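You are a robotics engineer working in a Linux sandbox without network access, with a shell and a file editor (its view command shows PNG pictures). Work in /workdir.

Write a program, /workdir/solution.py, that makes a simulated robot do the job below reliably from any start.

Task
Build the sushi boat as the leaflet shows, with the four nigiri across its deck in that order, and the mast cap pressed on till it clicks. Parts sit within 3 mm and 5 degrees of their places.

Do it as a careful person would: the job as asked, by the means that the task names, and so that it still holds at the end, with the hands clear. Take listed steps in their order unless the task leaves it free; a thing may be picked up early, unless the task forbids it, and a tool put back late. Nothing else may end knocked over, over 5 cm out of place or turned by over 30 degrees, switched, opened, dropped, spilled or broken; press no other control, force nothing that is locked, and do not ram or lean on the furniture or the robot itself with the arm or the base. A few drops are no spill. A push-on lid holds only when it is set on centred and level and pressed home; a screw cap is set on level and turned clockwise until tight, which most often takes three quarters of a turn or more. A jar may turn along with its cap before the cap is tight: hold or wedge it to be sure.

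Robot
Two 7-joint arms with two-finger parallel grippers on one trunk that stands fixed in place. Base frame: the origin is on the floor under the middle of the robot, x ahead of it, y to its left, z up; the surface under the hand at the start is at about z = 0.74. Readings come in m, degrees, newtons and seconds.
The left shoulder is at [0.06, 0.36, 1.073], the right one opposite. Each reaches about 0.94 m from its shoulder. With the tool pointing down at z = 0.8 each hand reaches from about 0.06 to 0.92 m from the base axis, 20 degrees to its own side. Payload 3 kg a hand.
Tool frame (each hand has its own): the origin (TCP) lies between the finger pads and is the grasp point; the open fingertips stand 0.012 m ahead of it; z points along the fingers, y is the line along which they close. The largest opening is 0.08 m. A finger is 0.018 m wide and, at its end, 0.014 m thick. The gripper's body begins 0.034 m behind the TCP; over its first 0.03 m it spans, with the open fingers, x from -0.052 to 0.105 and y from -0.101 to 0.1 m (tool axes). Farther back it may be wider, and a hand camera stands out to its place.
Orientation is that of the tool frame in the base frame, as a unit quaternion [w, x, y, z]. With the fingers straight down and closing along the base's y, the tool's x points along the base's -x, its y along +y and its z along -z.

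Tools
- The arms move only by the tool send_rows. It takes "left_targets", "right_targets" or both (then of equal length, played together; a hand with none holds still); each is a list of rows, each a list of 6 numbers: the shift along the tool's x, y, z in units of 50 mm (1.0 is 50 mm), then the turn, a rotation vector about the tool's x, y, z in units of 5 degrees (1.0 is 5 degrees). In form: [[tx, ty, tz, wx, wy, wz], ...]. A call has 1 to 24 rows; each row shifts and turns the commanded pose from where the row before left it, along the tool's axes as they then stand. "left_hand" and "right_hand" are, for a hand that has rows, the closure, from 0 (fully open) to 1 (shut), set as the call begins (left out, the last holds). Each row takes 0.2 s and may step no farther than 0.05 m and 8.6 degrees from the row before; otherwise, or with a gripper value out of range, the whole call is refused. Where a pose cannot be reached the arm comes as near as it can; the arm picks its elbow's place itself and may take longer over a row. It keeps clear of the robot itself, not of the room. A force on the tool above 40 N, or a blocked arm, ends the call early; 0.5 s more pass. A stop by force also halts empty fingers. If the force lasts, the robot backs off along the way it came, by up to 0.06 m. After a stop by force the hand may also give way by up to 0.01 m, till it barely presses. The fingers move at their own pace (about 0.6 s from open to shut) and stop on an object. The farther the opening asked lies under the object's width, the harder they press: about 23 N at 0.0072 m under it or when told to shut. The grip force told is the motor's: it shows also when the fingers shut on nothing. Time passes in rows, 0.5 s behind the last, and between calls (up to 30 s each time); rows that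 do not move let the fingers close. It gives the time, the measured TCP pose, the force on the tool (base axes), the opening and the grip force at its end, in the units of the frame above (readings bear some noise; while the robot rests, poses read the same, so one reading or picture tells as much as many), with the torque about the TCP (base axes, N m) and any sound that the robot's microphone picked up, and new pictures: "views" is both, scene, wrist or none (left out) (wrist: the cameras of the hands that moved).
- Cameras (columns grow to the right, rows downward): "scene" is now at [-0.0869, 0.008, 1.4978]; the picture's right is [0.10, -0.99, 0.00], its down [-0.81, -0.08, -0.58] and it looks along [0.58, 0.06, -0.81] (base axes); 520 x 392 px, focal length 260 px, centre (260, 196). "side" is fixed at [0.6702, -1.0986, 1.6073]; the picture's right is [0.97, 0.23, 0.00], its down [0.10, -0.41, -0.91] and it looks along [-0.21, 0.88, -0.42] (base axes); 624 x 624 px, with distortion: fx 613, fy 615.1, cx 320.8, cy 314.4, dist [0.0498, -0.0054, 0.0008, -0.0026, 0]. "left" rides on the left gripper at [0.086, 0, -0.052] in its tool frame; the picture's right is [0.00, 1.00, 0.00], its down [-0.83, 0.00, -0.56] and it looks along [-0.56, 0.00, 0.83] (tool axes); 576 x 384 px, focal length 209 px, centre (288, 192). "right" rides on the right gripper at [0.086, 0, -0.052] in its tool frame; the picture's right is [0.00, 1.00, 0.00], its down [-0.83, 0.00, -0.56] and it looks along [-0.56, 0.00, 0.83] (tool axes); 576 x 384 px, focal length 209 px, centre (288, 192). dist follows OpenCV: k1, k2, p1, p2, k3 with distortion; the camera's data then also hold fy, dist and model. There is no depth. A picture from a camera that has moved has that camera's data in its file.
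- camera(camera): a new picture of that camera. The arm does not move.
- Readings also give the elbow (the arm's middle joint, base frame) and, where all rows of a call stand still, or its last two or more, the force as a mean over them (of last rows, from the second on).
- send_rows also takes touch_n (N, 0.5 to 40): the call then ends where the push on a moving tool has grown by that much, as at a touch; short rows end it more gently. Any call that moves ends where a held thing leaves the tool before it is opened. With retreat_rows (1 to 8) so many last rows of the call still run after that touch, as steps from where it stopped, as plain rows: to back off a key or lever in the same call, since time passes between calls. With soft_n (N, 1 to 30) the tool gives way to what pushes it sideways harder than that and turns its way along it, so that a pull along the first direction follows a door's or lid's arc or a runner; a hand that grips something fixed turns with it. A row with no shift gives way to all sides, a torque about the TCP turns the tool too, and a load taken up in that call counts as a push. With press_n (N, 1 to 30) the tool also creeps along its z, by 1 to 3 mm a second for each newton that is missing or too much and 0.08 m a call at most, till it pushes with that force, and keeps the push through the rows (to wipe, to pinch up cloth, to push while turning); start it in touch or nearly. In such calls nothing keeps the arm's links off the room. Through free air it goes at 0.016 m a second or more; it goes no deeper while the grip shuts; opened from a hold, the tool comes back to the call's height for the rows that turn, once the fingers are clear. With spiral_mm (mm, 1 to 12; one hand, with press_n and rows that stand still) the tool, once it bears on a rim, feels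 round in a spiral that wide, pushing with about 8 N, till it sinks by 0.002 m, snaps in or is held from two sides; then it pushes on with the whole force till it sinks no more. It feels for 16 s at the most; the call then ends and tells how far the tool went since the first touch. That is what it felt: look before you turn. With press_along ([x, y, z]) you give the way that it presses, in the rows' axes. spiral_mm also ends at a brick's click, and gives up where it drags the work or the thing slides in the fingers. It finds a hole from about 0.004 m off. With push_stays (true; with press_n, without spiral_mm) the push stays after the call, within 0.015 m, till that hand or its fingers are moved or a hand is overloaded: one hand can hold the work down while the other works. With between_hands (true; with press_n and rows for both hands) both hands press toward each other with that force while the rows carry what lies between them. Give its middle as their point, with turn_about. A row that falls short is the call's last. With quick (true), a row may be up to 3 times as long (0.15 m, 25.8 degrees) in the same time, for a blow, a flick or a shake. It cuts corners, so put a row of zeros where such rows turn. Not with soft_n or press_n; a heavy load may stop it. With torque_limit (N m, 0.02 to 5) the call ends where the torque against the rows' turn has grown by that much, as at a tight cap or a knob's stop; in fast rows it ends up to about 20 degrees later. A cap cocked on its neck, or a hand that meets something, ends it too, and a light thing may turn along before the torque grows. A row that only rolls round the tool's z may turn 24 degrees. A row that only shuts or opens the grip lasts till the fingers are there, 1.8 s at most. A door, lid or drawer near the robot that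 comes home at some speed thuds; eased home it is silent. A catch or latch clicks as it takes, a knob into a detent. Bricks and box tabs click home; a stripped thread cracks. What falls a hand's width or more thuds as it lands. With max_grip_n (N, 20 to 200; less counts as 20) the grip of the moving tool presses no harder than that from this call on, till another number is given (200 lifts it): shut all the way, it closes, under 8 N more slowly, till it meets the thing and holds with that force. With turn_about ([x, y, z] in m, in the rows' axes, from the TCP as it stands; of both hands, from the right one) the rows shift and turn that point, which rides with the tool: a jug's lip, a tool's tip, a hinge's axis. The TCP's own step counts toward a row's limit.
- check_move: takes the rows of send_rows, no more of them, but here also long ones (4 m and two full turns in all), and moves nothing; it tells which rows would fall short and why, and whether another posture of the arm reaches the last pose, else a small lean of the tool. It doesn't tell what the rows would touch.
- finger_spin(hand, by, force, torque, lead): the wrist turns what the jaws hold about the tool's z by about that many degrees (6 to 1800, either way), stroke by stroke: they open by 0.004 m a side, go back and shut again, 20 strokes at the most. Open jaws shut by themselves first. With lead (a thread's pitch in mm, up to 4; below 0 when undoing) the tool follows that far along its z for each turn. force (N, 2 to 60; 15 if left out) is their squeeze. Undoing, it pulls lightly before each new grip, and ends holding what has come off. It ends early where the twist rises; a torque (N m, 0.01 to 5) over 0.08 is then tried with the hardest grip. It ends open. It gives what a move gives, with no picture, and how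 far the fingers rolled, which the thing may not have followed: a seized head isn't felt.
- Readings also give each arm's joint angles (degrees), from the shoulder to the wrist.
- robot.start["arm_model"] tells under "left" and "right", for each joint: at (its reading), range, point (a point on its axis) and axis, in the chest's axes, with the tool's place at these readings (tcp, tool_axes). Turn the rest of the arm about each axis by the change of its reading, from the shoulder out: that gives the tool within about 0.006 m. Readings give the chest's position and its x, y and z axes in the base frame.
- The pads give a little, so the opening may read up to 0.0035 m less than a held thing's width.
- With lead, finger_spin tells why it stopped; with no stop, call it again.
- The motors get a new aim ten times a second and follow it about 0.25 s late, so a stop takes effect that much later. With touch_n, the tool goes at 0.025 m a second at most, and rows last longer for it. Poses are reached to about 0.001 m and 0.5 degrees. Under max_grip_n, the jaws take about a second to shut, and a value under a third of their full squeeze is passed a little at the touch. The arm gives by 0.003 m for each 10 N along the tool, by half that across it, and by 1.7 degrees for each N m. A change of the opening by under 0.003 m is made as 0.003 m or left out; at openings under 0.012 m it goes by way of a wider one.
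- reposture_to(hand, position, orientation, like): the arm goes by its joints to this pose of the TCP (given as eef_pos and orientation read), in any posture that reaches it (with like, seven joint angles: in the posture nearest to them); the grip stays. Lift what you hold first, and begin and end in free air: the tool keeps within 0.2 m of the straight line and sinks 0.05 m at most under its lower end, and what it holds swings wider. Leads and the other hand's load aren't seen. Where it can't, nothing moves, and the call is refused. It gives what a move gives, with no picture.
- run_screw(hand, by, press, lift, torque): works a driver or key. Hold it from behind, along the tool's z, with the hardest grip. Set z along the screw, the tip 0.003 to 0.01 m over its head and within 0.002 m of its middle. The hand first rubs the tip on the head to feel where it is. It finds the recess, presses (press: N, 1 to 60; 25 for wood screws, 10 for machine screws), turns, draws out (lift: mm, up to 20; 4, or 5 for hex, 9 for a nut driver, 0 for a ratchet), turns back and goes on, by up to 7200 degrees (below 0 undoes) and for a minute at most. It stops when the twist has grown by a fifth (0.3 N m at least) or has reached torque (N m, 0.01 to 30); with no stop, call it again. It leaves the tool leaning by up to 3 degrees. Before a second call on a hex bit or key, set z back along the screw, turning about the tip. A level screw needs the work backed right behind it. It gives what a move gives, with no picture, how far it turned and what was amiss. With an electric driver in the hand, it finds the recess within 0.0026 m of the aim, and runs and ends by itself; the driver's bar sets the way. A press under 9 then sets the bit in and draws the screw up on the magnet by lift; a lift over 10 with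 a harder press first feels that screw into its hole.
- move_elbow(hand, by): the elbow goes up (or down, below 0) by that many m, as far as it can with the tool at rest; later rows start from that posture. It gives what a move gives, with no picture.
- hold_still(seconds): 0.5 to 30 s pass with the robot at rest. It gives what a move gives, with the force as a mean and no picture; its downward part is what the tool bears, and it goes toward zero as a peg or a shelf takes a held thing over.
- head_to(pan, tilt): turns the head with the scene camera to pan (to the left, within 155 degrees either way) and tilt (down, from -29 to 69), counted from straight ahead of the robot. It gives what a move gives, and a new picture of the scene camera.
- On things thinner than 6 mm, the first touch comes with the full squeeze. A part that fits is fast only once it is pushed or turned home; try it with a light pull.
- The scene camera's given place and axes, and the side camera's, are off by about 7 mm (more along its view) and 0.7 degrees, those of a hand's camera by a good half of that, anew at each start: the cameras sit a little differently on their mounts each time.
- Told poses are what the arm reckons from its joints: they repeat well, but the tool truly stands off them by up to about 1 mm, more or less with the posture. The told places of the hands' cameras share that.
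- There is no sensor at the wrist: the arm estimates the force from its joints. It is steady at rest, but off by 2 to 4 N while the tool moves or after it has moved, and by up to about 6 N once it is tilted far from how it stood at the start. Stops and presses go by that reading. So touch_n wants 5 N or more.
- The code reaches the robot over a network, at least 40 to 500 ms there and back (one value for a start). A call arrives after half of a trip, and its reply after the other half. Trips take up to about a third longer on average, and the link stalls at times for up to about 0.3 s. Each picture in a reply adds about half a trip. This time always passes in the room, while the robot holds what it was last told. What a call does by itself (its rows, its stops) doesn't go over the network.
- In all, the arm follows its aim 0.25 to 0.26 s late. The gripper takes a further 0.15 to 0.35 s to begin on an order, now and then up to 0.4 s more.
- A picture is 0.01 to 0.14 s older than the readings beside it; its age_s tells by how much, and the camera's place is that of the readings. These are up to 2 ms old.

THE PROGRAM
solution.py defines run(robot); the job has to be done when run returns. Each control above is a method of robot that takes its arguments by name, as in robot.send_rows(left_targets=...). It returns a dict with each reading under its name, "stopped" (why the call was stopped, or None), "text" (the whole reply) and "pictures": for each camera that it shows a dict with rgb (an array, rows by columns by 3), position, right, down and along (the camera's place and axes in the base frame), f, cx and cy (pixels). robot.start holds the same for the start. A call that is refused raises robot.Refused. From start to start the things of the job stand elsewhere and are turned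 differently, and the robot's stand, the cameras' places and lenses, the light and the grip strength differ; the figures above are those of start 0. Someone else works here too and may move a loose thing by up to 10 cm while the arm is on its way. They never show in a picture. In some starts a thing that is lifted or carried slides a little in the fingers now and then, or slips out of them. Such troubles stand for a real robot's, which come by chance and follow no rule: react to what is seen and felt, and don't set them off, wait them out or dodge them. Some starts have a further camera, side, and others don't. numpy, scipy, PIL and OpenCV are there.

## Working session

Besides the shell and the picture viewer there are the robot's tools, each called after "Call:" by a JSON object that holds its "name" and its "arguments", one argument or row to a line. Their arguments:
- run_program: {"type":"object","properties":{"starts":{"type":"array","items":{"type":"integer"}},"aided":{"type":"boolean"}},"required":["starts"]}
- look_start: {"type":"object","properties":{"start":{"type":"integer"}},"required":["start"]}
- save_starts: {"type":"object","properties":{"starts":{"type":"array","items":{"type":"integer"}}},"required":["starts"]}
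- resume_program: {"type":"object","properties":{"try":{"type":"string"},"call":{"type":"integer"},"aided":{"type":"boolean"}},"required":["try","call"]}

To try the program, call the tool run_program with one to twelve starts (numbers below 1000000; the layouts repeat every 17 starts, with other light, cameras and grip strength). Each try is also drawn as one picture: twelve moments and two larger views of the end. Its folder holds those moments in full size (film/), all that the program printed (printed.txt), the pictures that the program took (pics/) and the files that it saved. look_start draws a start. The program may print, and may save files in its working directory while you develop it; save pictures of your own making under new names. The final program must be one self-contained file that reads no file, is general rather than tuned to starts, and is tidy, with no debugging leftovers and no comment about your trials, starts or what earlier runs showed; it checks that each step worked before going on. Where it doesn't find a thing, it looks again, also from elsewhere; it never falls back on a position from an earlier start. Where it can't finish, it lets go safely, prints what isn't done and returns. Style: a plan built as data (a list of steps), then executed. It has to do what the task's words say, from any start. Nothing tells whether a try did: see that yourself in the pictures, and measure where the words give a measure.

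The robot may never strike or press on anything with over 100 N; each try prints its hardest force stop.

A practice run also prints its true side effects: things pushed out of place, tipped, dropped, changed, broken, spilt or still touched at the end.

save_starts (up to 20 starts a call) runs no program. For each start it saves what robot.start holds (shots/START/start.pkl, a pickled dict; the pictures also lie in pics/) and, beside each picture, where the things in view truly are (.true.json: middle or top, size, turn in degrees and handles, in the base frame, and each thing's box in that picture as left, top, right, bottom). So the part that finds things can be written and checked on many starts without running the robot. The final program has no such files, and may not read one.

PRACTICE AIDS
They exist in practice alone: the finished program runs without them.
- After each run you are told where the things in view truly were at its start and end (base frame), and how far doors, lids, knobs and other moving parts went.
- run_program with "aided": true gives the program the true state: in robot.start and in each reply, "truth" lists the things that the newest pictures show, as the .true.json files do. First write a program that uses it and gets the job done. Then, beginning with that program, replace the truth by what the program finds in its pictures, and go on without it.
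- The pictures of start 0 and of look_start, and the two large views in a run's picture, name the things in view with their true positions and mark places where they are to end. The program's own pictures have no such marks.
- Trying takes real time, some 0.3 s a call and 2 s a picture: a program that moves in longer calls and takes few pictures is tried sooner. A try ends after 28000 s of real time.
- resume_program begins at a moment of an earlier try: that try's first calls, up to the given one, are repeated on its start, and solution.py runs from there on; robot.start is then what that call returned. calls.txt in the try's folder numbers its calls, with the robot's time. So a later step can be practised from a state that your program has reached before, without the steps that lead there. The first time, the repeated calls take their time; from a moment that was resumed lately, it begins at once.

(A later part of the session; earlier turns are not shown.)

Call:
{"name": "run_program", "arguments": {
  "starts": [84,58,66],
  "aided": true
}}

```text
start 84: the program ran to its end; ended at 666 s after 528 calls; force stops 0; side effects: none; picture: runs/040_start84/film.png
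truly, at the start (base frame, m): boat hull middle [0.66, 0.058, 0.782], turned -91.0 degrees; bamboo deck middle [0.507, 0.054, 0.754], turned -93.0 degrees; boat cabin middle [0.645, 0.353, 0.763], turned -103.0 degrees; cabin roof middle [0.656, 0.501, 0.756], turned 88.0 degrees; boat railing middle [0.78, -0.374, 0.752], turned -145.0 degrees; boat railing middle [0.455, -0.21, 0.752], turned 108.0 degrees; boat mast middle [0.625, -0.285, 0.834], turned -90.0 degrees; boat sail middle [0.71, -0.247, 0.809], turned -90.0 degrees; tuna nigiri middle [0.523, 0.423, 0.765], turned 35.0 degrees; omelette nigiri middle [0.781, 0.236, 0.753], turned 4.0 degrees; prawn nigiri middle [0.433, 0.315, 0.753], turned -14.0 degrees; mackerel nigiri middle [0.732, 0.394, 0.753], turned 81.0 degrees; mast cap middle [0.55, -0.321, 0.749], turned -48.0 degrees; sushi slate middle [0.516, 0.405, 0.746], turned -91.0 degrees
truly, at the end (base frame, m): boat hull middle [0.66, 0.058, 0.782], turned -91.0 degrees; bamboo deck middle [0.507, 0.054, 0.754], turned -93.0 degrees; boat cabin middle [0.645, 0.353, 0.763], turned -103.0 degrees; cabin roof middle [0.656, 0.501, 0.756], turned 88.0 degrees; boat railing middle [0.78, -0.374, 0.752], turned -145.0 degrees; boat railing middle [0.455, -0.21, 0.752], turned 108.0 degrees; boat mast middle [0.625, -0.285, 0.834], turned -90.0 degrees; boat sail middle [0.71, -0.247, 0.809], turned -90.0 degrees; tuna nigiri middle [0.518, 0.421, 0.765], turned 35.0 degrees; omelette nigiri middle [0.777, 0.236, 0.753], turned 3.0 degrees; prawn nigiri middle [0.439, 0.313, 0.753], turned -13.0 degrees; mackerel nigiri middle [0.734, 0.397, 0.753], turned 81.0 degrees; mast cap middle [0.55, -0.321, 0.749], turned -48.0 degrees; sushi slate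 middle [0.516, 0.405, 0.746], turned -91.0 degrees; sushi boat leaflet middle [0.944, 0.154, 0.873], turned -96.0 degrees

start 58: the program ran to its end; ended at 467 s after 406 calls; force stops 0; side effects: none; picture: runs/040_start58/film.png
truly, at the start (base frame, m): boat hull middle [0.592, 0.037, 0.782], turned -95.0 degrees; bamboo deck middle [0.394, 0.028, 0.754], turned -89.0 degrees; boat cabin middle [0.712, 0.322, 0.763], turned 161.0 degrees; cabin roof middle [0.554, 0.405, 0.756], turned -81.0 degrees; boat railing middle [0.388, -0.2, 0.752], turned 94.0 degrees; boat railing middle [0.528, -0.424, 0.752], turned -133.0 degrees; boat mast middle [0.525, -0.335, 0.834], turned -90.0 degrees; boat sail middle [0.61, -0.297, 0.809], turned -90.0 degrees; tuna nigiri middle [0.579, 0.495, 0.753], turned -65.0 degrees; omelette nigiri middle [0.395, 0.384, 0.765], turned -79.0 degrees; prawn nigiri middle [0.401, 0.464, 0.753], turned 57.0 degrees; mackerel nigiri middle [0.356, 0.234, 0.753], turned -150.0 degrees; mast cap middle [0.57, -0.225, 0.749], turned 80.0 degrees; sushi slate middle [0.412, 0.299, 0.746], turned -79.0 degrees; sushi boat leaflet middle [0.848, 0.056, 0.873], turned -92.0 degrees
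truly, at the end (base frame, m): boat hull middle [0.592, 0.037, 0.782], turned -95.0 degrees; bamboo deck middle [0.394, 0.028, 0.754], turned -89.0 degrees; boat cabin middle [0.712, 0.322, 0.763], turned 161.0 degrees; cabin roof middle [0.554, 0.405, 0.756], turned -81.0 degrees; boat railing middle [0.388, -0.2, 0.752], turned 94.0 degrees; boat railing middle [0.528, -0.424, 0.752], turned -133.0 degrees; boat mast middle [0.525, -0.335, 0.834], turned -90.0 degrees; boat sail middle [0.61, -0.297, 0.809], turned -90.0 degrees; tuna nigiri middle [0.581, 0.489, 0.753], turned -65.0 degrees; omelette nigiri middle [0.395, 0.377, 0.765], turned -78.0 degrees; prawn nigiri middle [0.396, 0.456, 0.753], turned 58.0 degrees; mackerel nigiri middle [0.356, 0.234, 0.753], turned -150.0 degrees; mast cap middle [0.57, -0.225, 0.749], turned 80.0 degrees; sushi slate middle [0.412, 0.299, 0.746], turned -79.0 degrees
mackerel touch

start 66: the program ran to its end; ended at 351 s after 284 calls; force stops 0; side effects: none; picture: runs/040_start66/film.png
truly, at the start (base frame, m): boat hull middle [0.618, -0.05, 0.782], turned -86.0 degrees; bamboo deck middle [0.443, 0.008, 0.754], turned -78.0 degrees; boat cabin middle [0.582, 0.47, 0.763], turned 164.0 degrees; cabin roof middle [0.68, 0.405, 0.756], turned 6.0 degrees; boat railing middle [0.401, -0.282, 0.752], turned -76.0 degrees; boat railing middle [0.476, -0.291, 0.752], turned -101.0 degrees; boat mast middle [0.575, -0.385, 0.834], turned -90.0 degrees; boat sail middle [0.66, -0.347, 0.809], turned -90.0 degrees; tuna nigiri middle [0.557, 0.231, 0.753], turned -87.0 degrees; omelette nigiri middle [0.428, 0.392, 0.753], turned 126.0 degrees; prawn nigiri middle [0.379, 0.298, 0.753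], turned -143.0 degrees; mackerel nigiri middle [0.422, 0.167, 0.765], turned 70.0 degrees; mast cap middle [0.667, -0.458, 0.749], turned -3.0 degrees; sushi slate middle [0.46, 0.25, 0.746], turned -90.0 degrees; sushi boat leaflet middle [0.861, -0.1, 0.873], turned -81.0 degrees
truly, at the end (base frame, m): boat hull middle [0.618, -0.05, 0.782], turned -86.0 degrees; bamboo deck middle [0.443, 0.008, 0.754], turned -78.0 degrees; boat cabin middle [0.582, 0.47, 0.763], turned 164.0 degrees; cabin roof middle [0.68, 0.405, 0.756], turned 6.0 degrees; boat railing middle [0.401, -0.282, 0.752], turned -76.0 degrees; boat railing middle [0.476, -0.291, 0.752], turned -101.0 degrees; boat mast middle [0.575, -0.385, 0.834], turned -90.0 degrees; boat sail middle [0.66, -0.347, 0.809], turned -90.0 degrees; tuna nigiri middle [0.557, 0.231, 0.753], turned -87.0 degrees; omelette nigiri middle [0.423, 0.401, 0.753], turned 126.0 degrees; prawn nigiri middle [0.379, 0.298, 0.753], turned -143.0 degrees; mackerel nigiri middle [0.42, 0.161, 0.765], turned 71.0 degrees; mast cap middle [0.667, -0.458, 0.749], turned -3.0 degrees; sushi slate middle [0.46, 0.25, 0.746], turned -90.0 degrees
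tuna touch
prawn touch
```

```bash
cd /workdir; for s in 84 58 66; do echo == $s; cat runs/040_start$s/grip.txt; done | head -150; cat dev/g2.py
```

```text
== 84
tuna 0 59.9 1.0 0.9 60.0/0.0 60.0/0.1 60.0/0.1
tuna 0 59.4 -0.3 -0.4 59.2/0.7 59.2/1.6 59.2/0.7
tuna 0 58.9 0.6 0.2 57.6/3.3 57.6/3.2 57.6/3.7
tuna 1 59.9 -1.2 -0.9 59.6/0.2 59.6/0.7 59.6/0.3
tuna 1 59.4 0.3 1.0 58.0/2.9 58.0/2.8 58.0/2.2
tuna 1 58.9 -1.0 -0.2 58.6/0.1 58.6/0.0 58.6/0.1
tuna 0 59.9 0.6 1.7 59.6/0.1 59.6/0.0 59.6/0.0
tuna 0 59.4 -0.6 -0.0 59.6/0.2 59.6/0.0 59.6/0.2
tuna 0 58.9 1.2 1.1 58.6/0.1 58.6/0.1 58.6/0.1
tuna 1 59.9 -0.4 -1.8 59.6/0.1 59.6/0.1 59.6/0.1
tuna 1 59.4 0.8 0.4 59.6/0.0 59.6/0.0 59.6/0.1
tuna 1 58.9 -0.7 -1.9 58.6/0.0 58.6/0.2 58.6/0.2
tuna 0 59.9 0.1 1.4 59.6/0.0 59.6/0.0 59.6/0.1
tuna 0 59.4 -0.7 -0.3 59.6/0.0 59.6/0.1 59.6/0.1
tuna 0 58.9 0.1 0.8 58.6/0.1 58.6/0.1 58.6/0.0
tuna 1 59.9 -0.8 -0.3 59.6/0.0 59.6/0.0 59.6/0.0
tuna 1 59.4 1.3 1.8 59.6/0.1 59.6/0.0 59.6/0.0
tuna 1 58.9 -0.1 -0.7 58.8/0.0 58.8/0.0 58.8/0.1
tuna 0 59.9 1.4 0.3 59.8/0.1 59.8/0.2 59.8/0.1
tuna 0 59.4 -0.6 -0.3 59.8/0.4 59.8/0.0 59.8/0.0
tuna 0 58.9 0.1 1.7 58.8/0.0 58.8/0.1 58.8/0.0
tuna 1 59.9 -1.2 -0.5 59.6/0.1 59.6/0.0 59.6/0.1
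tuna 1 59.4 0.8 0.1 59.6/0.0 59.6/0.3 59.6/0.0
tuna 1 58.9 -0.9 -1.7 58.8/0.0 58.8/0.2 58.8/0.0
omelette 1 59.9 1.3 0.2 60.0/0.5 60.0/0.5 60.0/0.6
omelette 1 59.4 -0.1 -0.7 57.6/2.9 57.6/3.1 57.6/2.9
omelette 1 58.9 0.7 0.5 59.2/1.7 59.2/1.1 59.2/1.1
omelette 0 59.9 -1.4 -0.3 60.2/0.0 60.2/0.1 60.2/0.0
omelette 0 59.4 0.7 0.6 59.4/1.2 59.4/1.6 59.4/0.8
omelette 0 58.9 -1.3 -0.3 58.8/0.8 58.8/1.2 58.8/1.2
omelette 1 59.9 1.3 1.6 60.0/0.6 60.0/0.8 60.0/0.5
omelette 1 59.4 -0.5 -1.1 60.8/0.1 60.8/0.0 60.8/0.1
omelette 1 58.9 0.5 1.7 58.4/0.1 58.4/0.1 58.4/0.2
omelette 0 59.9 -0.3 -1.0 59.6/0.0 59.6/0.1 59.6/0.0
omelette 0 59.4 0.2 1.8 59.6/0.1 59.6/0.1 59.6/0.0
omelette 0 58.9 -1.0 -1.0 58.4/0.1 58.4/0.1 58.4/0.0
omelette 1 59.9 1.3 0.9 59.6/0.1 59.6/0.0 59.6/0.1
omelette 1 59.4 -1.3 -1.3 59.6/0.0 59.6/0.1 59.6/0.0
omelette 1 58.9 1.1 0.3 58.8/0.1 58.8/0.1 58.8/0.0
omelette 0 59.9 -0.4 -0.1 59.6/0.1 59.6/0.0 59.6/0.0
omelette 0 59.4 0.2 2.0 59.6/0.1 59.6/0.0 59.6/0.0
omelette 0 58.9 -0.9 -0.9 58.8/0.1 58.8/0.0 58.8/0.2
omelette 1 59.9 1.5 1.1 59.8/0.0 59.8/0.1 59.8/0.0
omelette 1 59.4 -0.7 -0.5 59.8/0.0 59.8/0.0 59.8/0.0
omelette 1 58.9 1.3 1.3 58.8/0.0 58.8/0.0 58.8/0.0
omelette 0 59.9 -1.0 -0.4 59.8/0.1 59.8/0.1 59.8/0.0
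omelette 0 59.4 0.0 0.5 59.8/0.0 59.8/0.1 59.8/0.0
omelette 0 58.9 -0.4 -0.4 58.8/0.2 58.8/0.1 58.8/0.1
prawn 0 59.9 1.4 1.1 60.0/0.6 60.0/0.5 60.0/1.3
prawn 0 59.4 -0.3 -0.4 59.2/0.7 59.2/0.9 59.2/1.4
prawn 0 58.9 1.3 1.9 57.8/3.5 57.8/3.1 57.8/3.2
prawn 1 59.9 -0.2 -1.7 60.0/1.0 60.0/1.1 60.0/1.0
prawn 1 59.4 0.6 0.4 59.2/1.0 59.2/0.8 59.2/0.8
prawn 1 58.9 -0.6 -1.2 60.2/0.1 60.2/0.1 60.2/0.1
prawn 0 59.9 1.1 0.1 60.2/0.0 60.2/0.0 60.2/0.0
prawn 0 59.4 -0.0 -0.8 59.6/0.4 59.6/0.6 59.6/0.7
prawn 0 58.9 0.1 0.4 58.8/1.1 58.8/1.6 58.8/1.2
prawn 1 59.9 -0.5 -0.5 60.0/1.0 60.0/0.7 60.0/1.2
prawn 1 59.4 1.0 0.6 59.2/0.7 59.2/0.6 59.2/0.9
prawn 1 58.9 -0.7 -0.9 60.2/0.0 60.2/0.0 60.2/0.1
prawn 0 59.9 0.9 1.3 60.2/0.1 60.2/0.0 60.2/0.0
prawn 0 59.4 -1.0 -1.6 59.4/1.3 59.4/0.5 59.4/0.4
prawn 0 58.9 1.5 1.0 58.8/1.3 58.8/1.8 58.8/1.1
prawn 1 59.9 -1.4 -0.8 60.0/0.4 60.0/0.9 60.0/1.1
prawn 1 59.4 0.1 0.0 59.2/0.6 59.2/0.9 59.2/1.4
prawn 1 58.9 -0.5 -0.9 60.2/0.0 60.2/0.1 60.2/0.0
prawn 0 59.9 0.8 1.8 60.2/0.1 60.2/0.0 60.2/0.1
prawn 0 59.4 -0.4 -1.9 59.6/0.9 59.6/0.6 59.6/1.0
prawn 0 58.9 0.4 1.5 58.8/1.1 58.8/1.1 58.8/1.7
prawn 1 59.9 -0.3 -0.7 60.0/0.4 60.0/1.0 60.0/0.2
prawn 1 59.4 0.1 0.5 59.2/0.9 59.2/0.8 59.2/1.5
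prawn 1 58.9 -1.2 -1.5 57.8/2.5 58.0/2.7 58.0/2.8
mackerel 1 59.9 0.7 1.7 60.0/1.5 60.0/0.9 60.0/1.0
mackerel 1 59.4 -0.9 -1.3 59.4/1.4 59.4/0.8 59.4/1.2
mackerel 1 58.9 1.3 1.1 61.2/0.0 58.6/1.9 58.8/1.6
mackerel 0 59.9 -1.2 -1.3 60.0/0.7 60.0/0.3 60.0/0.5
mackerel 0 59.4 1.3 0.7 59.2/1.1 59.2/0.8 59.2/1.2
mackerel 0 58.9 -0.3 -1.8 57.6/3.1 57.6/3.2 57.6/3.2
mackerel 1 59.9 0.4 1.2 60.0/1.2 60.0/0.5 60.0/0.5
mackerel 1 59.4 -1.5 -0.4 59.2/1.0 59.2/0.1 59.2/0.6
mackerel 1 58.9 0.4 2.0 58.0/2.3 58.0/2.1 58.0/2.7
mackerel 0 59.9 -0.4 -1.4 60.2/0.1 60.2/0.1 60.2/0.0
mackerel 0 59.4 1.1 1.4 59.2/0.0 59.2/0.1 59.2/0.1
mackerel 0 58.9 -0.7 -0.1 59.2/0.1 59.2/0.0 59.2/0.1
mackerel 1 59.9 1.3 0.9 60.4/0.0 60.4/0.0 60.4/0.1
mackerel 1 59.4 -0.8 -1.6 60.8/0.1 60.8/0.0 60.8/0.0
mackerel 1 58.9 0.6 0.9 58.8/0.1 58.8/0.0 58.8/0.0
mackerel 0 59.9 -0.4 -1.1 59.6/0.1 59.6/0.1 59.6/0.0
mackerel 0 59.4 1.3 1.7 59.6/0.2 59.6/0.0 59.6/0.0
mackerel 0 58.9 -0.3 -0.1 58.8/0.1 58.8/0.1 58.8/0.1
mackerel 1 59.9 1.2 1.1 59.8/0.0 59.8/0.0 59.8/0.0
mackerel 1 59.4 -1.2 -1.8 59.2/0.0 59.2/0.1 59.2/0.0
mackerel 1 58.9 0.3 0.5 60.2/0.0 60.2/0.1 60.2/0.0
mackerel 0 59.9 -1.3 -0.8 60.2/0.2 60.2/0.1 60.2/0.1
mackerel 0 59.4 0.1 1.1 59.2/0.1 59.2/0.1 59.2/0.0
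mackerel 0 58.9 -1.4 -0.1 59.2/0.0 59.2/0.1 59.2/0.1
== 58
tuna 0 59.9 0.8 0.1 60.0/0.0 60.0/0.1 60.0/0.1
tuna 0 59.4 -1.4 -0.4 59.7/2.0 59.7/1.5 59.4/1.4
tuna 0 58.9 1.2 0.2 59.1/1.3 59.1/1.3 59.1/1.6
tuna 1 59.9 -1.4 -0.8 62.1/0.1 59.4/0.7 59.4/0.6
tuna 1 59.4 1.2 0.3 59.4/1.1 59.4/1.3 59.4/1.3
tuna 1 58.9 -1.3 -0.7 57.9/2.9 57.9/3.0 57.9/3.3
tuna 0 59.9 0.9 0.6 60.0/0.0 60.0/0.4 60.0/0.2
tuna 0 59.4 -0.9 -2.0 59.4/1.0 59.4/0.9 59.4/0.7
tuna 0 58.9 0.2 1.2 59.1/2.1 59.1/2.1 59.1/2.1
tuna 1 59.9 -1.3 -1.3 59.4/1.0 59.4/1.6 59.4/0.8
tuna 1 59.4 0.2 1.5 59.7/1.0 59.7/0.8 59.7/1.4
tuna 1 58.9 -1.3 -0.5 59.4/2.0 59.4/1.9 59.4/1.8
tuna 0 59.9 0.2 1.1 59.7/1.5 60.0/1.2 60.0/1.2
tuna 0 59.4 -0.9 -1.7 59.4/2.0 59.4/0.5 59.4/1.6
tuna 0 58.9 0.2 0.5 57.9/3.7 57.9/2.9 57.9/3.6
tuna 1 59.9 -0.0 -1.1 59.4/1.1 59.4/1.8 59.4/1.3
tuna 1 59.4 0.1 1.2 59.7/1.3 59.7/0.7 59.7/1.6
tuna 1 58.9 -0.8 -1.8 59.4/1.4 59.4/1.3 59.4/1.2
tuna 0 59.9 0.7 0.2 60.3/0.2 60.3/0.1 60.3/0.0
tuna 0 59.4 -0.7 -0.1 59.7/1.4 59.4/1.0 59.7/0.0
tuna 0 58.9 0.0 1.5 59.1/1.6 59.1/1.9 59.1/1.5
tuna 1 59.9 -1.2 -1.6 59.4/1.1 59.4/1.3 59.4/0.9
tuna 1 59.4 0.2 0.5 61.5/0.0 59.1/1.5 59.1/1.7
tuna 1 58.9 -0.1 -0.3 58.2/5.4 57.9/3.6 57.9/3.2
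omelette 1 59.9 1.1 0.2 59.7/1.1 59.7/1.1 59.7/1.3
omelette 1 59.4 -0.7 -0.3 59.4/1.3 59.4/1.5 59.4/1.5
omelette 1 58.9 1.1 0.6 57.9/3.3 57.9/2.9 57.9/3.3
omelette 0 59.9 -0.1 -1.4 60.3/1.1 60.3/0.6 60.3/0.5
omelette 0 59.4 1.1 1.1 59.4/1.7 59.4/1.3 59.4/1.0
omelette 0 58.9 -0.8 -0.1 59.1/1.1 59.1/1.7 59.1/1.4
omelette 1 59.9 1.3 0.1 59.4/1.5 59.4/1.0 59.4/1.6
omelette 1 59.4 -0.3 -0.2 59.7/0.6 59.7/0.7 59.7/1.1
omelette 1 58.9 1.0 1.4 58.2/4.1 57.9/3.2 57.9/3.7
omelette 0 59.9 -0.4 -0.8 60.0/0.4 60.0/0.3 60.0/0.1
omelette 0 59.4 0.2 0.4 59.4/1.3 59.4/0.9 59.4/0.7
omelette 0 58.9 -1.4 -0.7 58.8/1.8 59.1/1.3 59.1/2.1
omelette 1 59.9 1.3 1.1 62.1/0.1 59.4/1.1 59.4/1.3
omelette 1 59.4 -0.6 -0.3 59.7/1.2 59.7/1.4 59.7/0.5
omelette 1 58.9 0.0 1.7 59.4/1.8 59.4/1.6 59.4/1.5
omelette 0 59.9 -0.4 -1.9 58.5/3.0 58.5/3.1 58.5/3.1
omelette 0 59.4 0.7 0.3 58.2/3.9 57.9/2.8 57.9/2.7
omelette 0 58.9 -0.6 -1.2 57.3/5.5 57.3/5.0 57.3/4.3
omelette 1 59.9 0.9 1.9 60.0/1.3 60.0/1.1 60.0/0.9
omelette 1 59.4 -0.7 -0.7 59.4/1.4 59.4/1.0 59.4/0.8
omelette 1 58.9 0.8 0.9 59.1/2.3 59.1/1.8 59.1/2.3
omelette 0 59.9 -0.9 -0.0 60.0/0.3 60.0/0.0 60.0/0.0
omelette 0 59.4 1.4 1.3 59.4/1.2 59.4/0.7 59.4/0.6
omelette 0 58.9 -1.1 -1.3 59.1/1.9 59.1/1.6 59.1/1.5
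prawn 0 59.9 1.5 0.9 60.0/0.2 60.0/0.0 60.0/0.0
prawn 0 59.4 -1.0 -0.2 59.4/1.3 59.4/0.7 59.4/1.4
prawn 0 58.9 0.5 1.4 59.1/1.7 59.1/2.1 59.1/2.0
prawn 1 59.9 -1.5 -0.6 59.4/1.0 59.4/1.2 59.4/1.4

DBG = []
def run(robot):
    b = Builder(robot); arm = b.arms[0]; none = np.array([[5., 5, 5]]); f = open('grip.txt', 'w')
    rng = np.random.default_rng(int(robot.start['left_eef_pos'][0] * 1e4))
    arm.travel(shift(0.45, 0.35, 1.1) @ POINT_DOWN, none)
    b.arms[1].travel(b.arms[1].home, none)
    T = {t['name']: t for t in robot.send_rows(left_targets=[STILL], views='both')['truth']}
    def rd():
        return '%.1f/%.1f' % (arm.opening / MM, arm.read('finger_force'))
    def place(t):
        c = np.array(t['centre'])
        tools = [shift(c[0], c[1], c[2] - 0.0128 + 0.0173) @ turn('z', t['yaw'] + a) @ POINT_DOWN for a in (0, 180)]
        return tools[int(np.argmin(arm.chain.postures(tools)[1]))]
    for k, name in enumerate(NIGIRI):
        t = T.get(name + ' nigiri')
        if not t or t.get('tilt', 0) > 3: continue
        arm.set_fingers(0.076)
        arm.move(raised(arm.aim, max(0, 0.9 - arm.aim[2, 3]) + 0.002))
        try:
            for _ in range(2):
                tool = place(t); arm.travel(raised(tool, 0.12), none); arm.settle(raised(tool, 0.04))
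                t = next(u for u in robot.send_rows(left_targets=[STILL], views='wrist')['truth'] if u['name'] == t['name'])
                if apart(place(t), tool)[0] < 0.003: break
                arm.move(raised(tool, 0.12))
            if not arm.move(tool, 0.004, touch=6): raise Setback('touch')
            for n in range(24):
                slow = (n // 3 + k) % 2; ask = (59.9, 59.4, 58.9)[n % 3]
                dy, yaw = rng.uniform(0, 1.5) * (-1) ** n, rng.uniform(0, 2) * (-1) ** n
                arm.send([STILL] * 2, left_hand=0.05, max_grip_n=200)
                arm.move(tool @ shift(y=dy * MM, z=-rng.uniform(0, 1) * MM) @ turn('z', yaw), rest=1)
                arm.send([STILL], left_hand=1 - ask / 80, max_grip_n=20 if slow else 200); r = [rd()]
                for _ in range(2):
                    arm.send([STILL]); r.append(rd())
                print(name, slow, ask, '%.1f %.1f' % (dy, yaw), *r, file=f)
        except Setback as e:
            print(name, str(e)[:30])
        arm.set_fingers(0.076); arm.move(raised(arm.aim, 0.1))
    f.close()
```

```bash
cd /workdir; wc -l src/*.py; cat src/j_arm.py
```

```text
   101 src/a_base.py
   173 src/b_shape.py
    71 src/c_edges.py
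    46 src/c_hues.py
    85 src/d_chain.py
   112 src/e_parts.py
   114 src/f_view.py
   149 src/g_fit.py
   200 src/h_find.py
   237 src/j_arm.py
    96 src/k_kit.py
    62 src/l_scene.py
   173 src/m_plan.py
   561 src/n_job.py
  2180 total


# ---------------------------------------------------------------- moving an arm

ROW_UNITS = np.repeat([0.05, 5 * DEG], 3)
STILL = [0.0] * 6
FULLY_OPEN = 0.08


def rows_along(poses):
    return [(to_vector(inverse(a) @ b) / ROW_UNITS).tolist() for a, b in zip(poses, poses[1:])]


def camera_pose(picture):
    return from_axes(picture['position'], [picture['right'], picture['down'], picture['along']])


class Arm:
    def __init__(self, robot, side):
        self.robot, self.side, self.reading = robot, side, robot.start
        start = robot.start
        self.chain = Chain(start['arm_model'][side], from_axes(start['chest position'], start['chest axes']))
        picture = start['pictures'][side]
        self.camera = Camera(Lens(picture), inverse(self.pose) @ camera_pose(picture))
        self.outward = 1 if side == 'left' else -1
        self.home = shift(0.38, 0.5 * self.outward, 1.08) @ POINT_DOWN
        self.aim, self.sounds, self.stalls, self.gripped = self.pose, '', 0, 0
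        self.load = self.taken = self.leave = None  # what it holds, how it took that and how it is to leave it

    def read(self, name):
        return self.reading[f'{self.side}_{name}']

    @property
    def pose(self):
        pose = shift(*self.read('eef_pos'))
        pose[:3, :3] = Rotation.from_quat(np.roll(self.read('orientation'), -1)).as_matrix()
        return pose

    @property
    def joints(self):
        return np.array(self.read('joint angles')) * DEG

    @property
    def opening(self):
        return self.read('finger_gap')

    @property
    def at_home(self):
        return apart(self.aim, self.home)[0] < 0.02

    def feels(self, force=0.6):
        """Whether the fingers press on something with this force (N); a doubtful reading is taken again."""
        readings = [self.read('finger_force')]
        while len(readings) < 4 and abs(np.mean(readings) - force) < 0.7:
            self.send([STILL])
            readings.append(self.read('finger_force'))
        return self.opening > 3 * MM and np.mean(readings) > force

    def take_picture(self):
        if self.side not in self.reading.get('pictures', {}):
            self.send([STILL], views='wrist')
        picture = self.reading['pictures'][self.side]
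        tool = camera_pose(picture) @ inverse(self.camera.nominal)
        tool[:3, 3] = self.pose[:3, 3]
        return View(self.camera, picture['rgb'], tool, self.opening)

    def send(self, rows, **options):
        """Plays the rows and tells why they were stopped, if they were."""
        for first in range(0, len(rows), 24):
            self.reading = self.robot.send_rows(**{f'{self.side}_targets': rows[first:first + 24]}, **options)
            self.sounds += str(self.reading.get('heard') or '')
            if self.reading['stopped']:
                break
        return self.reading['stopped']

    def move(self, goal, stride=0.03, touch=None, rest=2):
        """Goes in a straight line. Tells whether it got there: with touch (N) it ends at a touch instead."""
        rows = rows_along(line(self.aim, goal, stride, 6)) + [STILL] * rest
        stopped = self.send(rows, **({'touch_n': touch} if touch else {}))
        if stopped and 'as much as was asked' in stopped:
            fine = line(self.aim, goal, 0.2 * MM, 6)
            self.aim = min(fine, key=lambda pose: np.linalg.norm((pose - self.pose)[:3, 3]))
            return False
        self.aim = self.pose if stopped else goal
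        if stopped:
            raise Setback(stopped)
        return True

    def settle(self, goal):
        """Goes to a pose in free air. The arm ignores tiny steps, so each try comes in from a little way off."""
        aside = raised(goal, 3 * MM) @ turn('z', 1.2)
        for _ in range(3):
            rows = rows_along(line(self.aim, aside, 0.005, 6)) + [STILL, *rows_along([aside, goal]), STILL]
            stopped = self.send(rows, touch_n=15)
            self.aim = self.pose
            distance, angle = apart(self.pose, goal)
            if stopped or distance > 6 * MM or angle > 3:
                raise Setback(stopped or 'the arm fell short')
            if distance < 0.6 * MM and angle < 0.2:
                break

    def set_fingers(self, opening):
        closure = float(np.clip(1 - opening / FULLY_OPEN, 0, 1))
        if self.send([STILL] * 4, **{f'{self.side}_hand': closure}):
            self.aim = self.pose

    def squeeze_gently(self, width, opening):
        """The jaws bite hard on a thing that is much wider than asked, so each try asks just a little less."""
        for depth in np.arange(1, 3.8, 0.3):
            self.set_fingers(width - depth * MM)
            if self.feels(1.7):
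                return
            self.set_fingers(opening)

    def press(self, force, rows=10):
        """Pushes along the fingers with this force (N)."""
        start = self.aim
        self.send([STILL] * rows, press_n=force)
        sunk = (inverse(start) @ self.pose)[2, 3] + 0.55 * MM * abs(self.read('contact_force')[2])
        self.aim = start @ shift(z=sunk)

    def clearance(self, pose, obstacles, opening=None, margin=3):
        hand = hand_shape(round((self.opening if opening is None else opening) / MM), margin)
        return hand.clearance(pose, obstacles)

    def links_clear(self, joints, obstacles):
        """Whether forearm and wrist keep off the other arm's column, the table and the obstacles in these postures."""
        tools, points, _ = self.chain.forward(joints)
        elbow, wrist, knuckle = points[:, 3], points[:, 4], tools[:, :3, 3] - 0.21 * tools[:, :3, 2]
        column = self.chain.points[0] * [1, -1, 1]
        if np.linalg.norm((np.vstack([wrist, knuckle, tools[:, :3, 3]]) - column)[:, :2], axis=1).min() < 0.21:
            return False
        for centres, radius in ((wrist, 0.105), (np.vstack([(elbow + wrist) / 2, (elbow + 3 * wrist) / 4, knuckle]), 0.08)):
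            bottom = centres[:, 2].min() - radius
            if bottom < TABLE or (cKDTree(centres).query(obstacles[obstacles[:, 2] > bottom][::3])[0] < radius).any():
                return False
        return True

    def strains(self, tools, obstacles):
        """The strain of having the tool at each of these poses; inf where it can't be there."""
        postures, strains = self.chain.postures(tools)
        free = [self.links_clear(posture, obstacles) and self.clearance(tool, obstacles) > 0.02
                for tool, posture in zip(tools, postures)]
        return np.where(free, strains, np.inf)

    def body(self):
        """Points on the hand and on what it holds."""
        clouds = [hand_shape(round(self.opening / MM), 0).skin.points]
        clouds += [apply(self.load.pose, self.load.shape.skin.points)] if self.load else []
        return apply(self.pose, np.vstack(clouds))

    def passes(self, poses, obstacles, margin):
        """Whether the hand and its load keep the margin from the obstacles at all these poses."""
        return all(self.clearance(pose, obstacles) > margin and
                   (not self.load or self.load.shape.clearance(pose @ self.load.pose, obstacles) > margin)
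                   for pose in poses)

    def legs(self, start, end, depth=3):
        """Postures to pass on the way between two, so that the tool stays near the straight line."""
        path = np.linspace(start, end, 13)
        tools = self.chain.forward(path)[0]
        straight = np.linspace(tools[0, :3, 3], tools[-1, :3, 3], 13)
        stray = tools[:, :3, 3] - straight
        if depth and (stray[:, 2].min() < -0.015 or np.abs(stray).max() > 0.08):
            middle, reached = self.chain.solve((shift(*-stray[6]) @ tools[6])[None], path[6:7], relax=0, rounds=15)
            if reached[0]:
                return self.legs(start, middle[0], depth - 1) + self.legs(middle[0], end, depth - 1)
        return [end]

    def can_step(self, goal, obstacles):
        """Whether the goal is close by, with a straight way to it that is free."""
        distance, angle = apart(self.aim, goal)
        if distance > 0.13 or angle > 25:
            return False
        posture, reached = self.chain.solve(goal[None], [self.joints], relax=0, rounds=15)
        return (reached[0] and self.links_clear(posture, obstacles)
                and self.passes(line(self.aim, goal, 0.008, 4)[1:], obstacles, 0.005))

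    def can_reach(self, goal, obstacles):
        return self.can_step(goal, obstacles) or any(self.routes(goal, obstacles))

    def routes(self, goal, obstacles):
        """Free ways to the goal, the lowest first: each is a pose to rise to and the postures to swing through."""
        posture, strain = self.chain.postures([goal])
        lowest = min(self.aim[2, 3], goal[2, 3])
        if not (np.isfinite(strain[0]) and self.links_clear(posture, obstacles)):
            return
        for level in np.arange(lowest, max(lowest, 1.15) + 0.01, 0.025):
            risen, over = (raised(pose, max(0, level - pose[2, 3])) for pose in (self.aim, goal))
            if not self.passes([risen, over], obstacles, 0.015):
                continue
            ends, reached = self.chain.solve(np.array([risen, over]), [self.joints, posture[0]], relax=0, rounds=15)
            if not reached[1] or np.greater(apart(self.chain.forward(ends[0])[0][0], risen), (0.02, 6)).any():
                continue
            postures = self.legs(*ends)
            path = np.vstack([np.linspace(a, b, 2 + int(np.abs(b - a).max() / (2.5 * DEG)))
                              for a, b in zip([ends[0]] + postures, postures)])
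            upright = line(self.aim, risen, 0.01, 6)[1:] + line(goal, over, 0.01, 6)
            if (self.passes(self.chain.forward(path)[0], obstacles, 0.015) and self.links_clear(path, obstacles)
                    and self.passes(upright, obstacles, 0)):
                yield risen, postures

    def swing(self, posture, splits=2):
        """Goes to a posture by the joints; a swing that is refused is tried in halves."""
        pose = self.chain.forward(posture)[0][0]
        orientation = np.roll(Rotation.from_matrix(pose[:3, :3]).as_quat(), 1)
        try:
            self.reading = self.robot.reposture_to(hand=self.side, position=pose[:3, 3].tolist(),
                                                   orientation=orientation.tolist(), like=(posture / DEG).tolist())
        except self.robot.Refused:
            if not splits:
                self.chain.shunned.append(posture)
                raise
            self.swing((self.joints + posture) / 2, splits - 1)
            return self.swing(posture, splits - 1)
        self.aim = self.pose if self.reading['stopped'] else pose
        if self.reading['stopped']:
            raise Setback(self.reading['stopped'])

    def travel(self, goal, obstacles):
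        """Rises as far as it must, swings over to the goal and comes down to it."""
        if self.can_step(goal, obstacles):
            return self.move(goal)
        for _ in range(3):
            risen, postures = next(self.routes(goal, obstacles), (None, None))
            if postures is None:
                break
            if risen[2, 3] > self.aim[2, 3] + MM:
                self.move(risen, rest=0)
            try:
                for posture in postures:
                    self.swing(posture)
            except self.robot.Refused:
                self.move(raised(self.aim, np.clip(1.15 - self.aim[2, 3], 0, 0.04)))
                continue
            return self.move(goal)
        raise Setback('found no free way')
```

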